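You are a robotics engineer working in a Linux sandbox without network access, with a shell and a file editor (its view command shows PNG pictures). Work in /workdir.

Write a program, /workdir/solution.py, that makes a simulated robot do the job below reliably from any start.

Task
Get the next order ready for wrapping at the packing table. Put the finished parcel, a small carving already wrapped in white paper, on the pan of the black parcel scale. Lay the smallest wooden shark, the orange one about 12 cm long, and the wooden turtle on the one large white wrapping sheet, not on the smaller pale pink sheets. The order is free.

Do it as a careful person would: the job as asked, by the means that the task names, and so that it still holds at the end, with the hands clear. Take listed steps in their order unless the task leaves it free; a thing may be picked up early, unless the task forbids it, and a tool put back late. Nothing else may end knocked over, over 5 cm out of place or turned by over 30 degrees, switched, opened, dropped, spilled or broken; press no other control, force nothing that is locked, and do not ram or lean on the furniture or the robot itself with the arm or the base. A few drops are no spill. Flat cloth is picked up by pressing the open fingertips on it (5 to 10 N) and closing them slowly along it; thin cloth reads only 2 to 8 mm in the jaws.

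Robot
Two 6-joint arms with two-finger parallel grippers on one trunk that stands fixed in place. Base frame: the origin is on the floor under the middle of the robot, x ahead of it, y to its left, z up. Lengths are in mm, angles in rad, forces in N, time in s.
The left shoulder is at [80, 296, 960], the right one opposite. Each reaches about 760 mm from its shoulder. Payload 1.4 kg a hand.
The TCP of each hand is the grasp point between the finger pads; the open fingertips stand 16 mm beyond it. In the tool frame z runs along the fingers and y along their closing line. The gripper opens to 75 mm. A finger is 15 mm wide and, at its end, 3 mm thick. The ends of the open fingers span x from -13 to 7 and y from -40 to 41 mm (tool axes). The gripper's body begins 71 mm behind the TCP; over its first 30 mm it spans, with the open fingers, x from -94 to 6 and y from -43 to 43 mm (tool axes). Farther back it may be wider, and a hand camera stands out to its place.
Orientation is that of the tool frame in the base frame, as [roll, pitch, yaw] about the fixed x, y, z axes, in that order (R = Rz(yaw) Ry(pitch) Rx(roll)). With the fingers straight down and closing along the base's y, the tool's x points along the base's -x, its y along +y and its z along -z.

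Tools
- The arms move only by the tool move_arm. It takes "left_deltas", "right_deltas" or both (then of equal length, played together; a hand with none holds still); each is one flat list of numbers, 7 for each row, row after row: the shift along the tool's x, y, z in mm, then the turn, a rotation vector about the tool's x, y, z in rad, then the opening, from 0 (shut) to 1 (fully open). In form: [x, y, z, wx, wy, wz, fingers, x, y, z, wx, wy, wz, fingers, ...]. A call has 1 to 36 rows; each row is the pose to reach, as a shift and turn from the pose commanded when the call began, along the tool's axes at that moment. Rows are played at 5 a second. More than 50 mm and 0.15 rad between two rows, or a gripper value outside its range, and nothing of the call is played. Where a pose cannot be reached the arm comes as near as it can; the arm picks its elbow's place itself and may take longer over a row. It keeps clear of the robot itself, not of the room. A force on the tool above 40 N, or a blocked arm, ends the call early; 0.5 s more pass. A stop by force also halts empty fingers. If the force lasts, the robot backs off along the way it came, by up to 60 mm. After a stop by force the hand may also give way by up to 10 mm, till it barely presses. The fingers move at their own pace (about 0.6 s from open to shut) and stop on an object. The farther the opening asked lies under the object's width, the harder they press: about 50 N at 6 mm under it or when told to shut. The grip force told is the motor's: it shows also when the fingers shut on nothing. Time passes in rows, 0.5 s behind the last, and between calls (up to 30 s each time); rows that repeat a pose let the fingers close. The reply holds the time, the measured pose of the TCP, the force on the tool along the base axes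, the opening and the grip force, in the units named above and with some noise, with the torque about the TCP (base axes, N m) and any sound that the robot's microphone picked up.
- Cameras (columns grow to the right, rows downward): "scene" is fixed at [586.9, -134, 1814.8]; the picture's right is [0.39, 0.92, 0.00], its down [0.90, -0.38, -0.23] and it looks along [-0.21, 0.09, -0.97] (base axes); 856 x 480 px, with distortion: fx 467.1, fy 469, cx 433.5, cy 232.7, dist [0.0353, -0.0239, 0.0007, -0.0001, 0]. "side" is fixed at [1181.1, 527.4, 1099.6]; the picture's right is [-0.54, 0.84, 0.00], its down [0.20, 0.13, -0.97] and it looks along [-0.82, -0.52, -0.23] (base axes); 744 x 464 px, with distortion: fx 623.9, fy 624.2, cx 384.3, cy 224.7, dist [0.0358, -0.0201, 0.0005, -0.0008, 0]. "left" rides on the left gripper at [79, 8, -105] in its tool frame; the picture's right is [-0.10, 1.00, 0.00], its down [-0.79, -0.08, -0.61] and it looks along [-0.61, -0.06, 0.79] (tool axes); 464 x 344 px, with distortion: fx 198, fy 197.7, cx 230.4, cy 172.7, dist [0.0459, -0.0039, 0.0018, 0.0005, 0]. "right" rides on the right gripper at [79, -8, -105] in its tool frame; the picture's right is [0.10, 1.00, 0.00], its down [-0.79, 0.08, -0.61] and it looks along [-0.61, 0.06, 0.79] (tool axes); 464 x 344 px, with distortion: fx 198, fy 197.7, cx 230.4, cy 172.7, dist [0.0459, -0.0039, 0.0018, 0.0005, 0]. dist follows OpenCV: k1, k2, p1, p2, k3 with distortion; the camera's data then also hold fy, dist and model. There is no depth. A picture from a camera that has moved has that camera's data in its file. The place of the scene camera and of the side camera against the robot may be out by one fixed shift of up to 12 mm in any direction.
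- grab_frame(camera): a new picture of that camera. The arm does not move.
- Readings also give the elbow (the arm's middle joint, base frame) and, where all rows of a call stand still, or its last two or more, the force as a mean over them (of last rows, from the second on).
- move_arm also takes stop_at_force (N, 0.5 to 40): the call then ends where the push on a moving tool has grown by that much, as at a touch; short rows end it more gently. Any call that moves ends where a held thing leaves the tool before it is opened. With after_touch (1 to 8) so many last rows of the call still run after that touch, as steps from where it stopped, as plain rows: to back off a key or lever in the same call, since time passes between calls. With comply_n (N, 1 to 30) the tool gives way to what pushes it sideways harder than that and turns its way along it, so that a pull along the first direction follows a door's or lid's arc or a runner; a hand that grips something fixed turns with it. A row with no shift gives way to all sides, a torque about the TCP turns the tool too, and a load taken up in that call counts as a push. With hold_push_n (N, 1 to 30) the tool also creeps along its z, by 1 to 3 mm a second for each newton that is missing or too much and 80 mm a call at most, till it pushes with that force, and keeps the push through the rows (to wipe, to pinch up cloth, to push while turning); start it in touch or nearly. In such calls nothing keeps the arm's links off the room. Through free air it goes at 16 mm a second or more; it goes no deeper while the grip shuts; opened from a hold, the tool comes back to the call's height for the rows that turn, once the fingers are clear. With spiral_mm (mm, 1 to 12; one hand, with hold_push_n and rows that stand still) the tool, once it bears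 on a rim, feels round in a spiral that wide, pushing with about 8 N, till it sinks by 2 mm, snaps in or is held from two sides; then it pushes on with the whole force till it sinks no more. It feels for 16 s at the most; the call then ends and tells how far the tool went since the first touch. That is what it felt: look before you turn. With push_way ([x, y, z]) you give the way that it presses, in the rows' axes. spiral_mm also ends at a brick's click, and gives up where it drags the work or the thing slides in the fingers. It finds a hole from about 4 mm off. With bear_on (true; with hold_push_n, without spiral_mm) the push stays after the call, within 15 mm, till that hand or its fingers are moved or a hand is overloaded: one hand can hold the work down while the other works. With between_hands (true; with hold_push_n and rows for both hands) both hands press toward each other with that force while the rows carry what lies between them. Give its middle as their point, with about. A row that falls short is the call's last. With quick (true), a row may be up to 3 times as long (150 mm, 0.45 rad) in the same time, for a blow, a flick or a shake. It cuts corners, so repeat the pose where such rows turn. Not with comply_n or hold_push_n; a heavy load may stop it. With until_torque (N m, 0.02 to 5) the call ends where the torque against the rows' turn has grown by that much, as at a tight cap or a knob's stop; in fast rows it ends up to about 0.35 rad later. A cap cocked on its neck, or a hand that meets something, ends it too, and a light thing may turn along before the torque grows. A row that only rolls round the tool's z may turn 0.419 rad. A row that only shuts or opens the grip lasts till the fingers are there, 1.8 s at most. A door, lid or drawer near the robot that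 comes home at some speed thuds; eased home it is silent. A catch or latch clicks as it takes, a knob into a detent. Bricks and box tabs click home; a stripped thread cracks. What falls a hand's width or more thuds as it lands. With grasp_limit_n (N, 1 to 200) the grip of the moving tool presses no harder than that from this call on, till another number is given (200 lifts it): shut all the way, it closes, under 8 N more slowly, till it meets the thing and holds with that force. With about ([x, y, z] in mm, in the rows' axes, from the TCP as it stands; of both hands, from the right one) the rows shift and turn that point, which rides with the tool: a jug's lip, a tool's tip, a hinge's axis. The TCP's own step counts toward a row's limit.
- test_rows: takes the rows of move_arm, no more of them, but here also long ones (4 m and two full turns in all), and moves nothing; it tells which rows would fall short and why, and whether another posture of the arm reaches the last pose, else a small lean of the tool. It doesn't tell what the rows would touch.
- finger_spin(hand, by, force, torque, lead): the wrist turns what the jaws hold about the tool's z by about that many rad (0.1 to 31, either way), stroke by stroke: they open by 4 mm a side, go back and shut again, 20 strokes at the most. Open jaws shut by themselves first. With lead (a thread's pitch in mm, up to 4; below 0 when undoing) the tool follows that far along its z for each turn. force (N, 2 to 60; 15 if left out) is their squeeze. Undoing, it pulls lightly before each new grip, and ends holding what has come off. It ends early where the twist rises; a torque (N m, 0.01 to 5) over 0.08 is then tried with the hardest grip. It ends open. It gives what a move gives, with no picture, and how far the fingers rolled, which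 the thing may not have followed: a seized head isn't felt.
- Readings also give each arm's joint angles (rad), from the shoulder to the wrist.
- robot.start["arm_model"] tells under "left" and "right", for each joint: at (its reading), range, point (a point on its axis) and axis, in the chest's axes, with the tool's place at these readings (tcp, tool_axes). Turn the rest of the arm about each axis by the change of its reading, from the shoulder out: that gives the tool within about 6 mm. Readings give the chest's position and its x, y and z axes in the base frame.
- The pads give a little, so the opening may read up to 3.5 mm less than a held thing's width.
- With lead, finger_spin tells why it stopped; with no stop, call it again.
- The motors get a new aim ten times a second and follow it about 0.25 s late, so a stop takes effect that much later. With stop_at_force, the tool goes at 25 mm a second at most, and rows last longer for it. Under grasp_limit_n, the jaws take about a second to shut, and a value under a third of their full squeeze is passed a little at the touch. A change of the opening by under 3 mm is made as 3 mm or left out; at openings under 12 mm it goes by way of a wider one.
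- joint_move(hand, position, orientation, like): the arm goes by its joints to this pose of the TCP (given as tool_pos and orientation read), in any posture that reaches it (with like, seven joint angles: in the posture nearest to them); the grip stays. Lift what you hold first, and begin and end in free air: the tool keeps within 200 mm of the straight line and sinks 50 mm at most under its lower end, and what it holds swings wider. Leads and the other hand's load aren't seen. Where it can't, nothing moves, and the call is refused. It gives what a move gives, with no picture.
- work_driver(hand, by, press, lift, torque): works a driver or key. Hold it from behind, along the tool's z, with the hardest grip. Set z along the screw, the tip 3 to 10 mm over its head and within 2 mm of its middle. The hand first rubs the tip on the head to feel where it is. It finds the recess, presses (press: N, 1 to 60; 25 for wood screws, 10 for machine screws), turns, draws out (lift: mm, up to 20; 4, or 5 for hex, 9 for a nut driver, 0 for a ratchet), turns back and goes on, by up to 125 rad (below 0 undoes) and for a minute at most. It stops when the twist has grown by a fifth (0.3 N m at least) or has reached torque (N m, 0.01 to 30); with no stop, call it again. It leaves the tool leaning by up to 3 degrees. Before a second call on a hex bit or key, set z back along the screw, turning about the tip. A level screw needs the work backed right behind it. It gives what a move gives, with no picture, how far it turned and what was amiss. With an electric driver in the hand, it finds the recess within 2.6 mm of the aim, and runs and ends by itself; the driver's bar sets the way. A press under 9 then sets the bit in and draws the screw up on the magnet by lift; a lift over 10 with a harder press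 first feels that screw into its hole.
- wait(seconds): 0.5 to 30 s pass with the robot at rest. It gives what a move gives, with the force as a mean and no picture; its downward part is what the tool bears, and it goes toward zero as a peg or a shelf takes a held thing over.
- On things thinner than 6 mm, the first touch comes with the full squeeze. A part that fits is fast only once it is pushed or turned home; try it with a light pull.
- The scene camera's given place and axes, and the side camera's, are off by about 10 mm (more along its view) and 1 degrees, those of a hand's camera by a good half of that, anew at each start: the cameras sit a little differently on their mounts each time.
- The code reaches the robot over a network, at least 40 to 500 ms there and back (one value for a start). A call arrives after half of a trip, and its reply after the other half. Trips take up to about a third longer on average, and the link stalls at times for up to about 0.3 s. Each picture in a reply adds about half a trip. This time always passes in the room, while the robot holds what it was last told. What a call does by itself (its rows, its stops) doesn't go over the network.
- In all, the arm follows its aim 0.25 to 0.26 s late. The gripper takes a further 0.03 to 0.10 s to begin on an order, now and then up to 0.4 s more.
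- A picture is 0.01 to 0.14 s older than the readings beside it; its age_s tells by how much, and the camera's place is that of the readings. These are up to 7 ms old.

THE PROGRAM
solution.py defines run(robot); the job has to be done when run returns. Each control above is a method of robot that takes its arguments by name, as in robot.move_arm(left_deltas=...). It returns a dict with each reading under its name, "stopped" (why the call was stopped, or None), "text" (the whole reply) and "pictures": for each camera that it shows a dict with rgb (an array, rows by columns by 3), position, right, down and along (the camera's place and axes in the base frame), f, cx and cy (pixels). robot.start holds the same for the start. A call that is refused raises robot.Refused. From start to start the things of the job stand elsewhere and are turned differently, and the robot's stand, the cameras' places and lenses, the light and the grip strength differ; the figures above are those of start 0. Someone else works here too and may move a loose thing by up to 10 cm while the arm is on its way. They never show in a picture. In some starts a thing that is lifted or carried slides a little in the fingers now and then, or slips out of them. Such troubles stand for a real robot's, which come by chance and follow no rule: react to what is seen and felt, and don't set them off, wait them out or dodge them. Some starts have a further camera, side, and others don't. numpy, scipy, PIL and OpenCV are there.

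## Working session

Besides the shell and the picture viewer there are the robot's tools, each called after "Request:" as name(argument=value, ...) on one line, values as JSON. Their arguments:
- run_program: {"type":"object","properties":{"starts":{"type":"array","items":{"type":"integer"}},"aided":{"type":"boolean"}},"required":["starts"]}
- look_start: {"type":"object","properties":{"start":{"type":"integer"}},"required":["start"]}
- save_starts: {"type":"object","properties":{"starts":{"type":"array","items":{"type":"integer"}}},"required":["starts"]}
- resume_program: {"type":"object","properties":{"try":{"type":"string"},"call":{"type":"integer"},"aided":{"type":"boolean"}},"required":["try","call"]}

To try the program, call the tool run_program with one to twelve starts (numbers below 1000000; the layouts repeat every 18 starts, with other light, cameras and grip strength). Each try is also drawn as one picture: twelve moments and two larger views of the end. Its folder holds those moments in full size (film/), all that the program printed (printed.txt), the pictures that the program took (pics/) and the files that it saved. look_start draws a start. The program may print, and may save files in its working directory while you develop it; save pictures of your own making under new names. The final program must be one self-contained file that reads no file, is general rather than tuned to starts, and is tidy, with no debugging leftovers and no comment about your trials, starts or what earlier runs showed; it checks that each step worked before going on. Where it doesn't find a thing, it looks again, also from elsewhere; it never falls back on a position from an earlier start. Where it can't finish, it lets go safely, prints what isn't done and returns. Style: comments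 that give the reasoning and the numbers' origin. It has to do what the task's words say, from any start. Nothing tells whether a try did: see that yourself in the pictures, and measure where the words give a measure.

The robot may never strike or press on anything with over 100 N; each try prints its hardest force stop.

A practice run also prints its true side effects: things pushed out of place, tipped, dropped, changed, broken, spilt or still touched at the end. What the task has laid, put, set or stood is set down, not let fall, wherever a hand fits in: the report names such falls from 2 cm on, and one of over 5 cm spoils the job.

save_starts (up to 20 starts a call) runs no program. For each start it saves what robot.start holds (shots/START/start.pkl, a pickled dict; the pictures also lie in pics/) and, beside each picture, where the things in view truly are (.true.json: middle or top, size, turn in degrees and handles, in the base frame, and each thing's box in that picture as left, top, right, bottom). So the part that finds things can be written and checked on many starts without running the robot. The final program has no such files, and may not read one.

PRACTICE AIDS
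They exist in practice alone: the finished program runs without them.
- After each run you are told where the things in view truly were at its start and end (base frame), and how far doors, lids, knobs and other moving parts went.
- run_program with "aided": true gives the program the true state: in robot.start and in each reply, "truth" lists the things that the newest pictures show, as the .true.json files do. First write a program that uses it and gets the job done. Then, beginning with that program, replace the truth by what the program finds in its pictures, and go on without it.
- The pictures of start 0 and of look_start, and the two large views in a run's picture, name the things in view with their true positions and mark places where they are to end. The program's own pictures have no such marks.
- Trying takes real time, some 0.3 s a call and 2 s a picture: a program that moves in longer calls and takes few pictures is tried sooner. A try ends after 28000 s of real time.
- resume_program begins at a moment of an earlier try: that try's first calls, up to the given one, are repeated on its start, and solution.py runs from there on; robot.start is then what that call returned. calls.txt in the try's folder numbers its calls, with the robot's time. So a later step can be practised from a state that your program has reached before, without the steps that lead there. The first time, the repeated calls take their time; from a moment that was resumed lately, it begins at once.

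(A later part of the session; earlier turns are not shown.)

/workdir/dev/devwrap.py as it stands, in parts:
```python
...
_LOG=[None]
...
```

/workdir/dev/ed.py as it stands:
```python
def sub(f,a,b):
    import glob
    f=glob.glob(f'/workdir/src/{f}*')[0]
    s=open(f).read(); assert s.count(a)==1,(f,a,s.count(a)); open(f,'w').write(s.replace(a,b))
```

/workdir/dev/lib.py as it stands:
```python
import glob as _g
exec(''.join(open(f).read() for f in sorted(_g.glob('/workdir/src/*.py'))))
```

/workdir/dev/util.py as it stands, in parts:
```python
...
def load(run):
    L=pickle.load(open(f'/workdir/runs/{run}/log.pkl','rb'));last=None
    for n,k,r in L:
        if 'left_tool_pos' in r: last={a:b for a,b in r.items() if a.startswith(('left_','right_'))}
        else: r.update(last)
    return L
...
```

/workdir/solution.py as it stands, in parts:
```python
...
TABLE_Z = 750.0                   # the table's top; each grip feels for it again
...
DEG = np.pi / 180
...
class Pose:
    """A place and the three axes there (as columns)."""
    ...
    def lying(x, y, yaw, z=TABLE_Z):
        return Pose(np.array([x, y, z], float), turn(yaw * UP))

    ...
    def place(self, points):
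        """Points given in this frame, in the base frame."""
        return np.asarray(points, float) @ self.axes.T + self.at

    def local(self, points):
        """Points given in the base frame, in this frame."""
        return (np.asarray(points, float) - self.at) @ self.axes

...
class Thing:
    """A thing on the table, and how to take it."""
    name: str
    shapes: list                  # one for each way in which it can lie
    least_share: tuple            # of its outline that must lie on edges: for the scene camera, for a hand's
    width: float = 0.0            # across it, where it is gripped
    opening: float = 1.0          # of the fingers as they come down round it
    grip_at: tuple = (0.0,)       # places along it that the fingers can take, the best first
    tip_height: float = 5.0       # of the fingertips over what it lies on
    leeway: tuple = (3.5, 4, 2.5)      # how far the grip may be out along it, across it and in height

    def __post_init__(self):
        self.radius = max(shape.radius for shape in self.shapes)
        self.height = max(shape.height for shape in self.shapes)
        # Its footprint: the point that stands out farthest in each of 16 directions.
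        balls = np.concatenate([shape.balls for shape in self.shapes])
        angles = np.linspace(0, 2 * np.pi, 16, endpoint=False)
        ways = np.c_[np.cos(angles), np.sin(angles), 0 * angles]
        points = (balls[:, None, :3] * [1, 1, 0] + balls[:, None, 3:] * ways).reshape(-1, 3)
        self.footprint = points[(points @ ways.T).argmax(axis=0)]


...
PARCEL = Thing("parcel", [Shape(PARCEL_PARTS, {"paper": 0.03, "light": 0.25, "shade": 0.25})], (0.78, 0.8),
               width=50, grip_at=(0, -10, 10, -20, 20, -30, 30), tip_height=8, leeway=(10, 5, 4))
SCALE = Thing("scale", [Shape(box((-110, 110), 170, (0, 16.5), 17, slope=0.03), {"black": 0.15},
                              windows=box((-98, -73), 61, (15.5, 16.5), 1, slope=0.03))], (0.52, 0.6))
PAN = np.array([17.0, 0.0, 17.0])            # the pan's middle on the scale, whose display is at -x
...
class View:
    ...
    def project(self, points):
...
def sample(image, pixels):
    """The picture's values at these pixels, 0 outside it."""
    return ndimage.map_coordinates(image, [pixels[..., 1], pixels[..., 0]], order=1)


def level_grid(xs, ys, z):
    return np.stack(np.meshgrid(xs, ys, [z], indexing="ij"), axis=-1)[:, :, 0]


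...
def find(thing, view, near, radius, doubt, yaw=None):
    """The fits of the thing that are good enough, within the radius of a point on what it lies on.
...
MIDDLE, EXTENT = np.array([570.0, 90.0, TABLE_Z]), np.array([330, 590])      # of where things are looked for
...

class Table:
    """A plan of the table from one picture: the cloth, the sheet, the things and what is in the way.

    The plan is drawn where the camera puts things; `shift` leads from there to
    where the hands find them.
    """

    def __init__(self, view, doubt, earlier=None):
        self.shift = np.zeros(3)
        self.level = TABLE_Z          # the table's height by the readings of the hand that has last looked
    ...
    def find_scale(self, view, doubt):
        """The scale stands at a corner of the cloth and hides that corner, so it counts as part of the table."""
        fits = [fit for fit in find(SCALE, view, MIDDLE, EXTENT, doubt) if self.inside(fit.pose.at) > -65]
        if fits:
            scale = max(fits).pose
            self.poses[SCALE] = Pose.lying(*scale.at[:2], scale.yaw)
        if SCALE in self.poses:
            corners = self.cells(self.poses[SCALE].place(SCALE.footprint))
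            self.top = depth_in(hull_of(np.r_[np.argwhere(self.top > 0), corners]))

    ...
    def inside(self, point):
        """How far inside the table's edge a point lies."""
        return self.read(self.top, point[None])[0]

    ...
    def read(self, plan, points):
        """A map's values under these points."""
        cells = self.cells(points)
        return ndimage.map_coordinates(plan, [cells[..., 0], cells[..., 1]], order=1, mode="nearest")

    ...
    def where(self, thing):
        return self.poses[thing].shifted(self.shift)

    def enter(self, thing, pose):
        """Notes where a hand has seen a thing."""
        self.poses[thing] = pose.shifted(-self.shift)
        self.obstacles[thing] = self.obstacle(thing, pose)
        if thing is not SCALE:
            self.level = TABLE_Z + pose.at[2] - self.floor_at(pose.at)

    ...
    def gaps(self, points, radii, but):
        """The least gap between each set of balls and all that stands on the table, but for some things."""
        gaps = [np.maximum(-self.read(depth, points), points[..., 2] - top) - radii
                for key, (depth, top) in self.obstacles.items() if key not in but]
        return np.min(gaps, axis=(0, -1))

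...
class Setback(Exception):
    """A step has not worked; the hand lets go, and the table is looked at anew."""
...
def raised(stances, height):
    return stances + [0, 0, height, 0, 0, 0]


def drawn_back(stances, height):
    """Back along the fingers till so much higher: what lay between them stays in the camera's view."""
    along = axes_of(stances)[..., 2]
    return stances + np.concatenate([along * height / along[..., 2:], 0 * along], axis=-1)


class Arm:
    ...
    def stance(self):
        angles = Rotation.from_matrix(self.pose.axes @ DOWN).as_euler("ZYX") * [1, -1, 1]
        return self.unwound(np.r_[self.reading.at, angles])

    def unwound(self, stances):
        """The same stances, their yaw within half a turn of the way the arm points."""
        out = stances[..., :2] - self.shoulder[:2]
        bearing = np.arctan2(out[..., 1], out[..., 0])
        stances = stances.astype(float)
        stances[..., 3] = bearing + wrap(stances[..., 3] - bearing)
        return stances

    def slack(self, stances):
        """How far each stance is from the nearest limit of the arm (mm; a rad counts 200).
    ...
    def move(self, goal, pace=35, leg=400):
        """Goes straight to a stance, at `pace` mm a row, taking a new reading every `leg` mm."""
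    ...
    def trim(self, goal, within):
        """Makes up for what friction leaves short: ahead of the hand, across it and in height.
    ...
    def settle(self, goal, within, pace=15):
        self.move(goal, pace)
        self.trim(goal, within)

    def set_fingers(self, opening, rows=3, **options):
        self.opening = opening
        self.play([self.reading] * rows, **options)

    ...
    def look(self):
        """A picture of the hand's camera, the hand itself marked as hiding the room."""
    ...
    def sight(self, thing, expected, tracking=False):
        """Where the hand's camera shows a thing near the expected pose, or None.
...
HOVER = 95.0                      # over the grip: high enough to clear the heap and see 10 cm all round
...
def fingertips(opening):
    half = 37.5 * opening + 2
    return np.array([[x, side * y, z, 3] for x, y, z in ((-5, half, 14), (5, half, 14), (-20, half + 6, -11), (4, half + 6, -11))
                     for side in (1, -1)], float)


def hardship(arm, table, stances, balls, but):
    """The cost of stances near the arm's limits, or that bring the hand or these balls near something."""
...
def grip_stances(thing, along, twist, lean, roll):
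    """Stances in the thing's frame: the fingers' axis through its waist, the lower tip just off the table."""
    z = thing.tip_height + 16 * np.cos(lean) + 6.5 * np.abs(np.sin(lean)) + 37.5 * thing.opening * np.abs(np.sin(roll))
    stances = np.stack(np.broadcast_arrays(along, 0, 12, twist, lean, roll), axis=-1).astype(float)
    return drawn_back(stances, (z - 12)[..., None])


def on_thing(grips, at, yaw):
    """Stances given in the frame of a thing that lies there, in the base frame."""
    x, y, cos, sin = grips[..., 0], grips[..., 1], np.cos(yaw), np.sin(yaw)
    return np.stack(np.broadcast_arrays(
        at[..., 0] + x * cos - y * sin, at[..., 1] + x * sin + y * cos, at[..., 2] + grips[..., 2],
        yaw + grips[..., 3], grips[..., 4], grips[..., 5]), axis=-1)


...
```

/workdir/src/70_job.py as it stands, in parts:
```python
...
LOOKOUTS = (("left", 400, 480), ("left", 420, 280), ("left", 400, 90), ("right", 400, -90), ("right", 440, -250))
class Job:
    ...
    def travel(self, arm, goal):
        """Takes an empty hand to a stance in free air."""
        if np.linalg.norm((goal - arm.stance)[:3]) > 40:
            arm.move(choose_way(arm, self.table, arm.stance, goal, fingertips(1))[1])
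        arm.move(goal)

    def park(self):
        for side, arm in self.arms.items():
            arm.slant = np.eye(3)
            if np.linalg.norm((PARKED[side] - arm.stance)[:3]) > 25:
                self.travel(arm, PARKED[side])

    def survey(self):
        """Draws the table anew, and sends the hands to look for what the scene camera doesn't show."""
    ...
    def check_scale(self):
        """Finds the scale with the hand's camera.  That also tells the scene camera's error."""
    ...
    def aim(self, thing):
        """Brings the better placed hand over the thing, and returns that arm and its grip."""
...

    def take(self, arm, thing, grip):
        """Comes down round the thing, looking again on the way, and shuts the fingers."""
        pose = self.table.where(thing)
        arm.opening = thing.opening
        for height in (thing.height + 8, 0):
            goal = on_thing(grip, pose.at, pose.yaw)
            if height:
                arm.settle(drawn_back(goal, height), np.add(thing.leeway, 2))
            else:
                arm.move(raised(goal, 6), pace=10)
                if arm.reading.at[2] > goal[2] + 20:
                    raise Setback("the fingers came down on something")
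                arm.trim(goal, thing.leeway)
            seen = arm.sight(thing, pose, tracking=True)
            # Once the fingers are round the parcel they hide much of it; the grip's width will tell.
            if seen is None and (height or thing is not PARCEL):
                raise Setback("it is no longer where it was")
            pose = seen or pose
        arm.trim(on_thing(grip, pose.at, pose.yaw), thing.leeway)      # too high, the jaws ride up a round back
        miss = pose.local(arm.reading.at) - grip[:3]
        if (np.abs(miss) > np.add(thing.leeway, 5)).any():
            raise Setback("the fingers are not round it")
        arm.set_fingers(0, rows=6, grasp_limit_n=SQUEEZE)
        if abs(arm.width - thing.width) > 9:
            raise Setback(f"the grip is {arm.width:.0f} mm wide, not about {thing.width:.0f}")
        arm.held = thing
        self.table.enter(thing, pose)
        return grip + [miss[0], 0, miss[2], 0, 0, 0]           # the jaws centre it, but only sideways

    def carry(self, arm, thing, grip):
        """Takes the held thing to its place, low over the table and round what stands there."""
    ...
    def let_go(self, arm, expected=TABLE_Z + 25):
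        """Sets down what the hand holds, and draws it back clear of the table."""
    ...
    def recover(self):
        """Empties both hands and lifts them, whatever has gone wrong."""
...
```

View /workdir/dev/a.png

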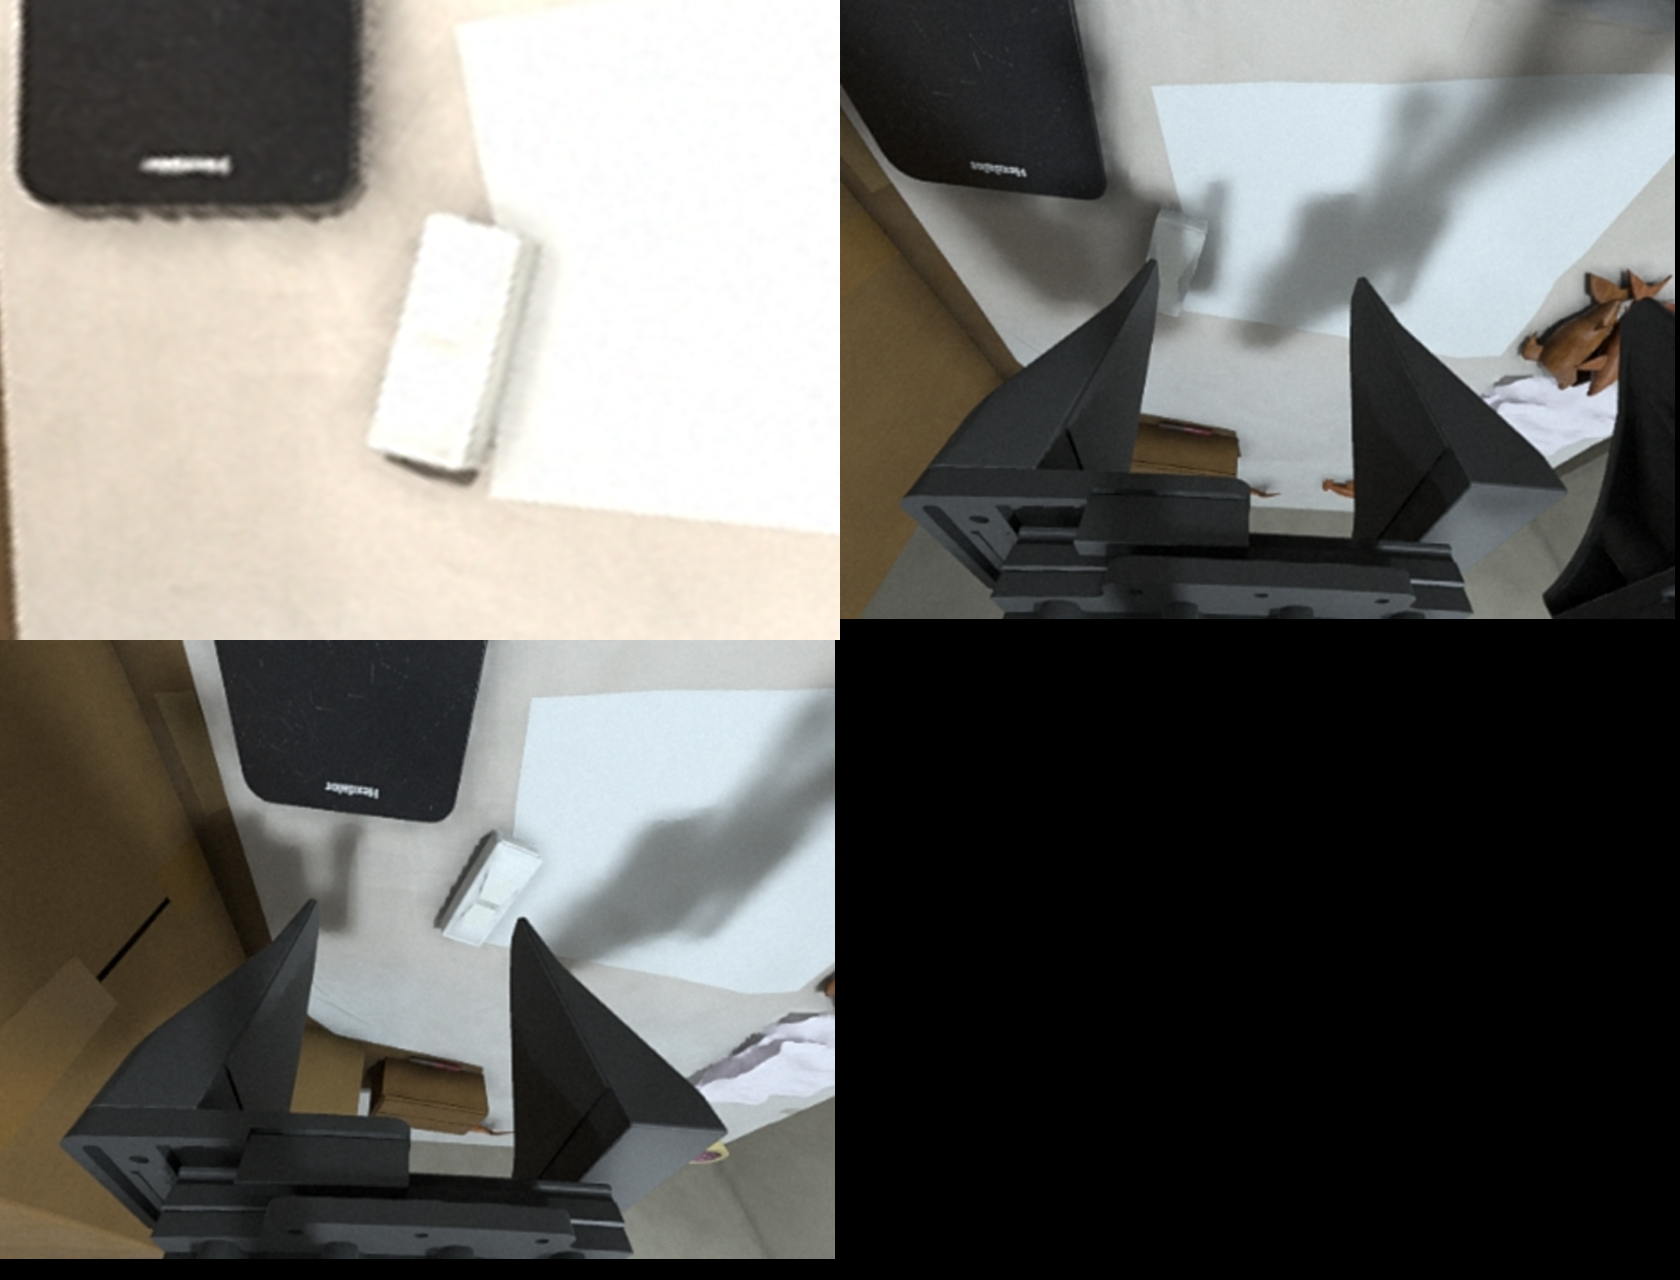

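```bash
cd /workdir && export OMP_NUM_THREADS=1 OPENBLAS_NUM_THREADS=1; python dev/tell.py 012_start30 survey,sight 0 115 | cut -c1-250; python dev/sc.py 012_start30:0,1 | grep -v -e shark -e turtle;  python dev/sf.py parcel '012_30#4' '012_30#62' 's30'; cat > /tmp/v.py <<'E'
import sys;sys.path.insert(0,'/workdir/dev')
from util import *
N=pickle.load(open('/workdir/runs/012_start30/notes.pkl','rb'))
for i in (16,19,74,77,122,125):
    R=sorted([x for x in N if x[0]==i and x[1]=='refine' and x[2]=='parcel'],key=lambda x:-x[4])
    print(i,[(x[3][1].round().tolist(),round(x[4],2)) for x in R[:4]])
E
python /tmp/v.py
```

```text
23 survey [('scale', [397.0, -299.0, 750.0], np.float64(-0.9)), ('parcel', [590.0, -219.0, 750.0], np.float64(162.3)), ('shark', [397.0, 334.0, 750.0], np.float64(21.9)), ('turtle', [358.0, 458.0, 750.0], np.float64(-4.1))] [0. 0. 0.]
29 sight scale exp [ 397.1 -299.2  750. ] -0.9 seen [ 376.3 -300.   746. ] -0.9 0.75 slant [-0.3  0.7] 0.57 true [380.0, -300.0] -90.0
32 sight parcel exp [ 569.2 -219.3  750. ] 162.3 seen [ 577.6 -213.9  745.3] 161.3 0.94 slant [-1.2  0.7] 0.6 true [577.0, -217.0] 162.0
34 sight parcel exp [ 577.6 -213.9  745.3] 161.3 seen [ 577.9 -213.9  743.8] 161.1 0.96 slant [-1.4  0.1] 0.6 true [577.0, -217.0] 162.0
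36 sight parcel exp [ 577.9 -213.9  743.8] 161.1 seen [ 579.6 -217.9  744.1] 161.5 0.93 slant [-1.6  0.2] 0.61 true [577.0, -217.0] 162.0
40 sight parcel exp [ 579.6 -217.9  744.1] 161.5 seen [ 579.3 -218.5  746. ] 161.3 0.93 slant [-0.3  0.8] 0.6 true [577.0, -217.0] 162.0
81 survey [('scale', [376.0, -300.0, 750.0], np.float64(-0.8)), ('shark', [376.0, 334.0, 750.0], np.float64(21.9)), ('turtle', [338.0, 458.0, 750.0], np.float64(-4.1))] [-20.8  -0.8   0. ]
84 sight shark exp [376.  333.6 750. ] 21.9 seen [382.5 334.2 750.5] 22.1 0.97 slant [-0.3 -0.2] 0.68 true [379.0, 341.0] 21.0
86 sight shark exp [382.5 334.2 750.5] 22.1 seen [382.7 334.7 752.1] 21.8 0.95 slant [-0.9  0.1] 0.69 true [379.0, 341.0] 21.0
89 sight shark exp [382.7 334.7 752.1] 21.8 seen [382.7 336.5 750.9] 22.0 0.94 slant [-1.1  0.3] true [379.0, 341.0] 21.0
92 sight shark exp [382.7 336.5 750.9] 22.0 seen [381.2 336.8 750.4] 22.2 0.84 slant [-0.9  0.4] true [379.0, 341.0] 21.0
012_start30 0 scale True (397,-299) 0.77 in94
012_start30 0 parcel True (590,-219) 1.00 in181 (318,-358) 0.71 in29
012_start30 1 scale True (397,-299) 0.77 in94
012_start30 1 parcel False (318,-358) 0.71 in29 (346,378) 0.69 in39
16 [([569.0, -219.0, 750.0], np.float64(0.68)), ([569.0, -219.0, 750.0], np.float64(0.68)), ([421.0, -264.0, 742.0], np.float64(0.67)), ([403.0, -235.0, 774.0], np.float64(0.66))]
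19 [([568.0, -224.0, 751.0], np.float64(0.88)), ([568.0, -224.0, 751.0], np.float64(0.88)), ([568.0, -224.0, 752.0], np.float64(0.86)), ([568.0, -224.0, 752.0], np.float64(0.86))]
74 [([433.0, -240.0, 758.0], np.float64(0.72)), ([433.0, -240.0, 757.0], np.float64(0.71)), ([455.0, -274.0, 756.0], np.float64(0.69)), ([455.0, -274.0, 756.0], np.float64(0.68))]
77 [([465.0, -280.0, 771.0], np.float64(0.64)), ([462.0, -308.0, 776.0], np.float64(0.63)), ([463.0, -308.0, 776.0], np.float64(0.62)), ([465.0, -280.0, 771.0], np.float64(0.61))]
122 [([425.0, -241.0, 759.0], np.float64(0.71)), ([425.0, -241.0, 758.0], np.float64(0.7)), ([454.0, -272.0, 770.0], np.float64(0.7)), ([454.0, -272.0, 770.0], np.float64(0.7))]
125 [([442.0, -279.0, 762.0], np.float64(0.64)), ([461.0, -313.0, 766.0], np.float64(0.64)), ([463.0, -280.0, 764.0], np.float64(0.63)), ([461.0, -313.0, 766.0], np.float64(0.63))]
```

View /workdir/dev/a.png

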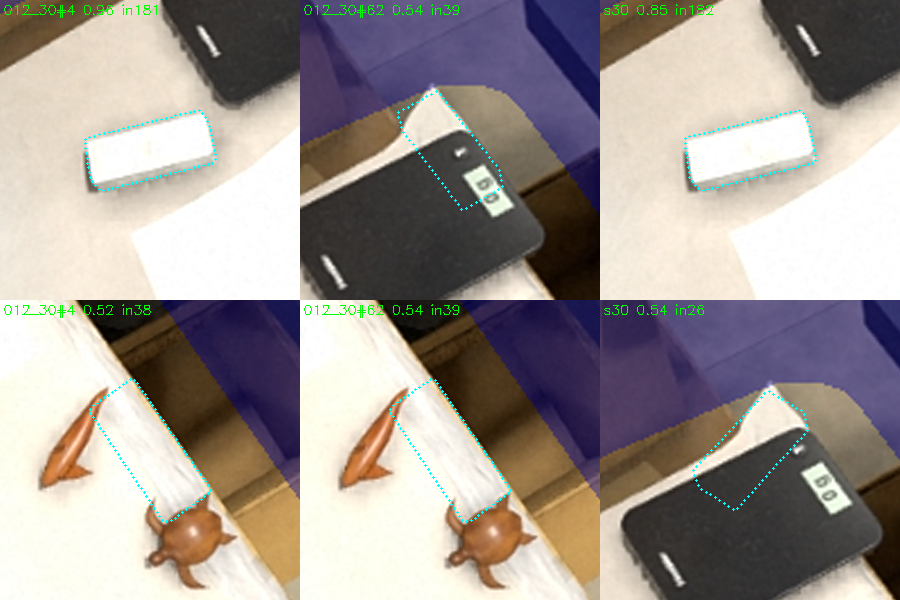

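```bash
cd /workdir && cp -r src src_v3 && cat dev/ed.py && cat > /tmp/e.py <<'E'
import sys;sys.path.insert(0,'/workdir/dev')
from ed import sub
sub('15','''    tip_height: float = 5.0       # of the fingertips over what it lies on
    leeway: tuple = (3.5, 4, 2.5)      # how far the grip may be out along it, across it and in height
''','''    tip_height: float = 3.5       # of the fingertips over what it lies on; a carving is widest 10 mm up
    leeway: tuple = (6, 6, 2)     # how far the grip may be out along it, across it and in height
''')
sub('15','leeway=(10, 5, 4))','leeway=(12, 7, 4))')
sub('15','(0.52, 0.6))','(0.42, 0.6))')
sub('40','''class Table:
    """A plan''','''def shows_display(view, pose):
    """Whether a scale there has a lit display in a black body, which a dark box has not."""
    steps = np.linspace(-1, 1, 9)
    display, body = (view.project(pose.place(level_grid(x + length * steps, width * steps, PAN[2])))
                     for x, length, width in ((-85, 9, 26), (0, 100, 75)))
    # The display is about three times as bright as the body, and the cartons are redder.
    contrast = np.median(sample(view.light, display)) - np.median(sample(view.light, body))
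    return contrast > 0.6 and np.median(sample(view.red, body)) < 0.25


class Table:
    """A plan''')
sub('40','''        fits = [fit for fit in find(SCALE, view, MIDDLE, EXTENT, doubt) if self.inside(fit.pose.at) > -65]
''','''        fits = [fit for fit in find(SCALE, view, MIDDLE, EXTENT, doubt)
                if self.inside(fit.pose.at) > -65 and shows_display(view, fit.pose)]
''')
sub('60','''    z = thing.tip_height + 16 * np.cos(lean) + 6.5 * np.abs(np.sin(lean)) + 37.5 * thing.opening * np.abs(np.sin(roll))
''','''    tips = np.maximum(thing.tip_height, 2 + 37.5 * thing.opening * np.abs(np.sin(roll)))
    z = tips + 16 * np.cos(lean) + 6.5 * np.abs(np.sin(lean))
''')
sub('70','''        """Takes an empty hand to a stance in free air."""
''','''        """Takes an empty hand to a stance in free air."""
        if arm.slack(goal) < -10:
            raise Setback("it is out of reach")
''')
s=open('/workdir/src/70_job.py').read()
a=s.index('    def take(self');b=s.index('        arm.set_fingers(0, rows=6')
s=s[:a]+'''    def take(self, arm, thing, grip):
        """Comes down round the thing, looking again on the way, and shuts the fingers."""
        pose = self.table.where(thing)
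        arm.opening = thing.opening
        arm.settle(drawn_back(on_thing(grip, pose.at, pose.yaw), thing.height + 8), (6, 6, 5))
        pose = arm.sight(thing, pose, tracking=True)
        if pose is None:
            raise Setback("it is no longer where it was")
        height_only = (np.inf, np.inf, thing.leeway[2])        # so low, a shift would drag the fingertips
        for _ in range(3):
            goal = on_thing(grip, pose.at, pose.yaw)
            arm.move(raised(goal, 6), pace=10)
            if arm.reading.at[2] > goal[2] + 20:
                raise Setback("the fingers came down on something")
            arm.trim(goal, height_only)
            seen = arm.sight(thing, pose, tracking=True)
            # Once the fingers are round the parcel they hide much of it; the grip's width will tell.
            if seen is None and thing is not PARCEL:
                raise Setback("it is no longer where it was")
            pose = seen or pose
            goal = on_thing(grip, pose.at, pose.yaw)
            arm.trim(goal, height_only)                        # too high, the jaws ride up a round back
            miss = pose.local(arm.reading.at) - grip[:3]
            if (np.abs(miss) < np.add(thing.leeway, (0, 0, 3))).all():
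                break
            arm.move(raised(arm.stance, 15), pace=10)
            arm.settle(drawn_back(goal, 15), (4, 4, 5))
        else:
            raise Setback("the fingers don't come round it")
'''+s[b:]
open('/workdir/src/70_job.py','w').write(s)
E
python /tmp/e.py && cat > dev/collect.py <<'E'


# ---- development: lays the parcel on and by the sheet and takes pictures of it
def run(robot):
    job=Job(robot);R=np.random.default_rng(int(robot.start['pictures']['scene']['rgb'].sum()%100000));arm=job.arms['right']
    job.survey();job.check_scale();t=job.table;OUT=[]
    sheet=next(x for x in robot.start['truth'] if x['name']=='white wrapping sheet');sc=np.array(sheet.get('centre',sheet.get('top')))
    def truth(): 
        r=robot.grab_frame(camera='scene');return r,next(x for x in r['truth'] if x['name']=='carving wrapped in paper')
    try:
        for k,(lo,hi) in enumerate(((-235,-195),(-190,-160),(-150,-90))):
            try:
                _,grip=job.aim(PARCEL);grip=job.take(arm,PARCEL,grip)
            except Setback as e:
                print('retry',e);job.recover();_,grip=job.aim(PARCEL);grip=job.take(arm,PARCEL,grip)
            for _ in range(500):
                at=np.array([sc[0]+R.uniform(-30,110),sc[1]+R.uniform(lo,hi),TABLE_Z]);yaw=R.uniform(0,2*np.pi)
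                g=arm.unwound(on_thing(grip*[1,1,1,1,1,0],at,yaw))
                if abs(g[3]-arm.stance[3])<1 and hardship(arm,t,g[None],fingertips(1),(PARCEL,))[0]<8 and t.gaps(Pose.lying(*at[:2],yaw).place(PARCEL.footprint),0,[PARCEL])>15: break
            else: print('no place');job.recover();continue
            arm.move(raised(arm.stance,25),pace=10);arm.move(raised(g,25),pace=15);arm.move(raised(g,10),pace=10);job.let_go(arm,g[2])
            t.enter(PARCEL,Pose.lying(*at[:2],yaw));job.park()
            r,T=truth();OUT.append(dict(kind='scene',pic=r['pictures']['scene'],truth=T,sheet=sheet))
            def shot(kind,stance):
                if arm.slack(stance)<0 or hardship(arm,t,stance[None],fingertips(1),())[0]>50: return
                job.travel(arm,stance);v=arm.look()
                OUT.append(dict(kind=kind,pic=_LOG[0].L[-1][2]['pictures']['right'],camera=(v.camera.at,v.camera.axes),clear=v.clear>0,truth=T,level=t.level,stance=arm.stance))
            for side,x,y in LOOKOUTS[3:]: shot('lookout',np.array([x,y,TABLE_Z+220,0,5*DEG,0]))
            for h in (HOVER+70,HOVER,HOVER+70,HOVER):
                a=R.uniform(0,7);d=R.uniform(0,90)*np.array([np.cos(a),np.sin(a),0])
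                shot('hover',drawn_back(on_thing(grip,at+d,yaw+R.uniform(-.4,.4)),h))
    except Setback as e: print('stop',e);job.recover()
    finally: _pk.dump(OUT,open('white.pkl','wb'))
E
cat src/*.py dev/collect.py dev/devwrap.py > solution.py; python - <<'E'
import pickle,numpy as np
for s in range(58):
    d=pickle.load(open(f'/workdir/shots/{s}/start.pkl','rb'));a=d['pictures']['scene']['rgb'];b=d['pictures']['right']['rgb']
    print(s,int(np.percentile(a[...,1],90)),round((a.min(2)>250).mean()*100),int(np.percentile(b[...,1],95)),end=' | ')
E
```

```text
def sub(f,a,b):
    import glob
    f=glob.glob(f'/workdir/src/{f}*')[0]
    s=open(f).read(); assert s.count(a)==1,(f,a,s.count(a)); open(f,'w').write(s.replace(a,b))
0 246 2 255 | 1 162 0 210 | 2 187 0 219 | 3 202 0 221 | 4 232 2 221 | 5 197 1 237 | 6 192 0 207 | 7 200 0 252 | 8 199 1 241 | 9 222 2 240 | 10 180 0 201 | 11 173 0 244 | 12 191 1 221 | 13 217 1 254 | 14 206 0 216 | 15 229 2 227 | 16 225 4 229 | 17 225 2 197 | 18 226 0 255 | 19 195 0 227 | 20 186 1 219 | 21 190 0 233 | 22 222 0 229 | 23 172 0 237 | 24 183 0 207 | 25 228 1 239 | 26 160 0 194 | 27 176 0 251 | 28 201 1 239 | 29 183 0 235 | 30 251 6 254 | 31 194 0 236 | 32 224 2 218 | 33 202 1 197 | 34 189 2 214 | 35 228 1 252 | 36 185 1 249 | 37 215 0 231 | 38 213 2 253 | 39 206 1 254 | 40 208 1 200 | 41 199 0 230 | 42 168 0 252 | 43 174 0 243 | 44 199 0 242 | 45 206 0 235 | 46 192 0 210 | 47 241 5 255 | 48 216 0 230 | 49 186 1 231 | 50 217 1 238 | 51 215 2 201 | 52 205 0 247 | 53 188 0 243 | 54 196 1 239 | 55 165 0 217 | 56 247 7 229 | 57 220 0 238 | 
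```

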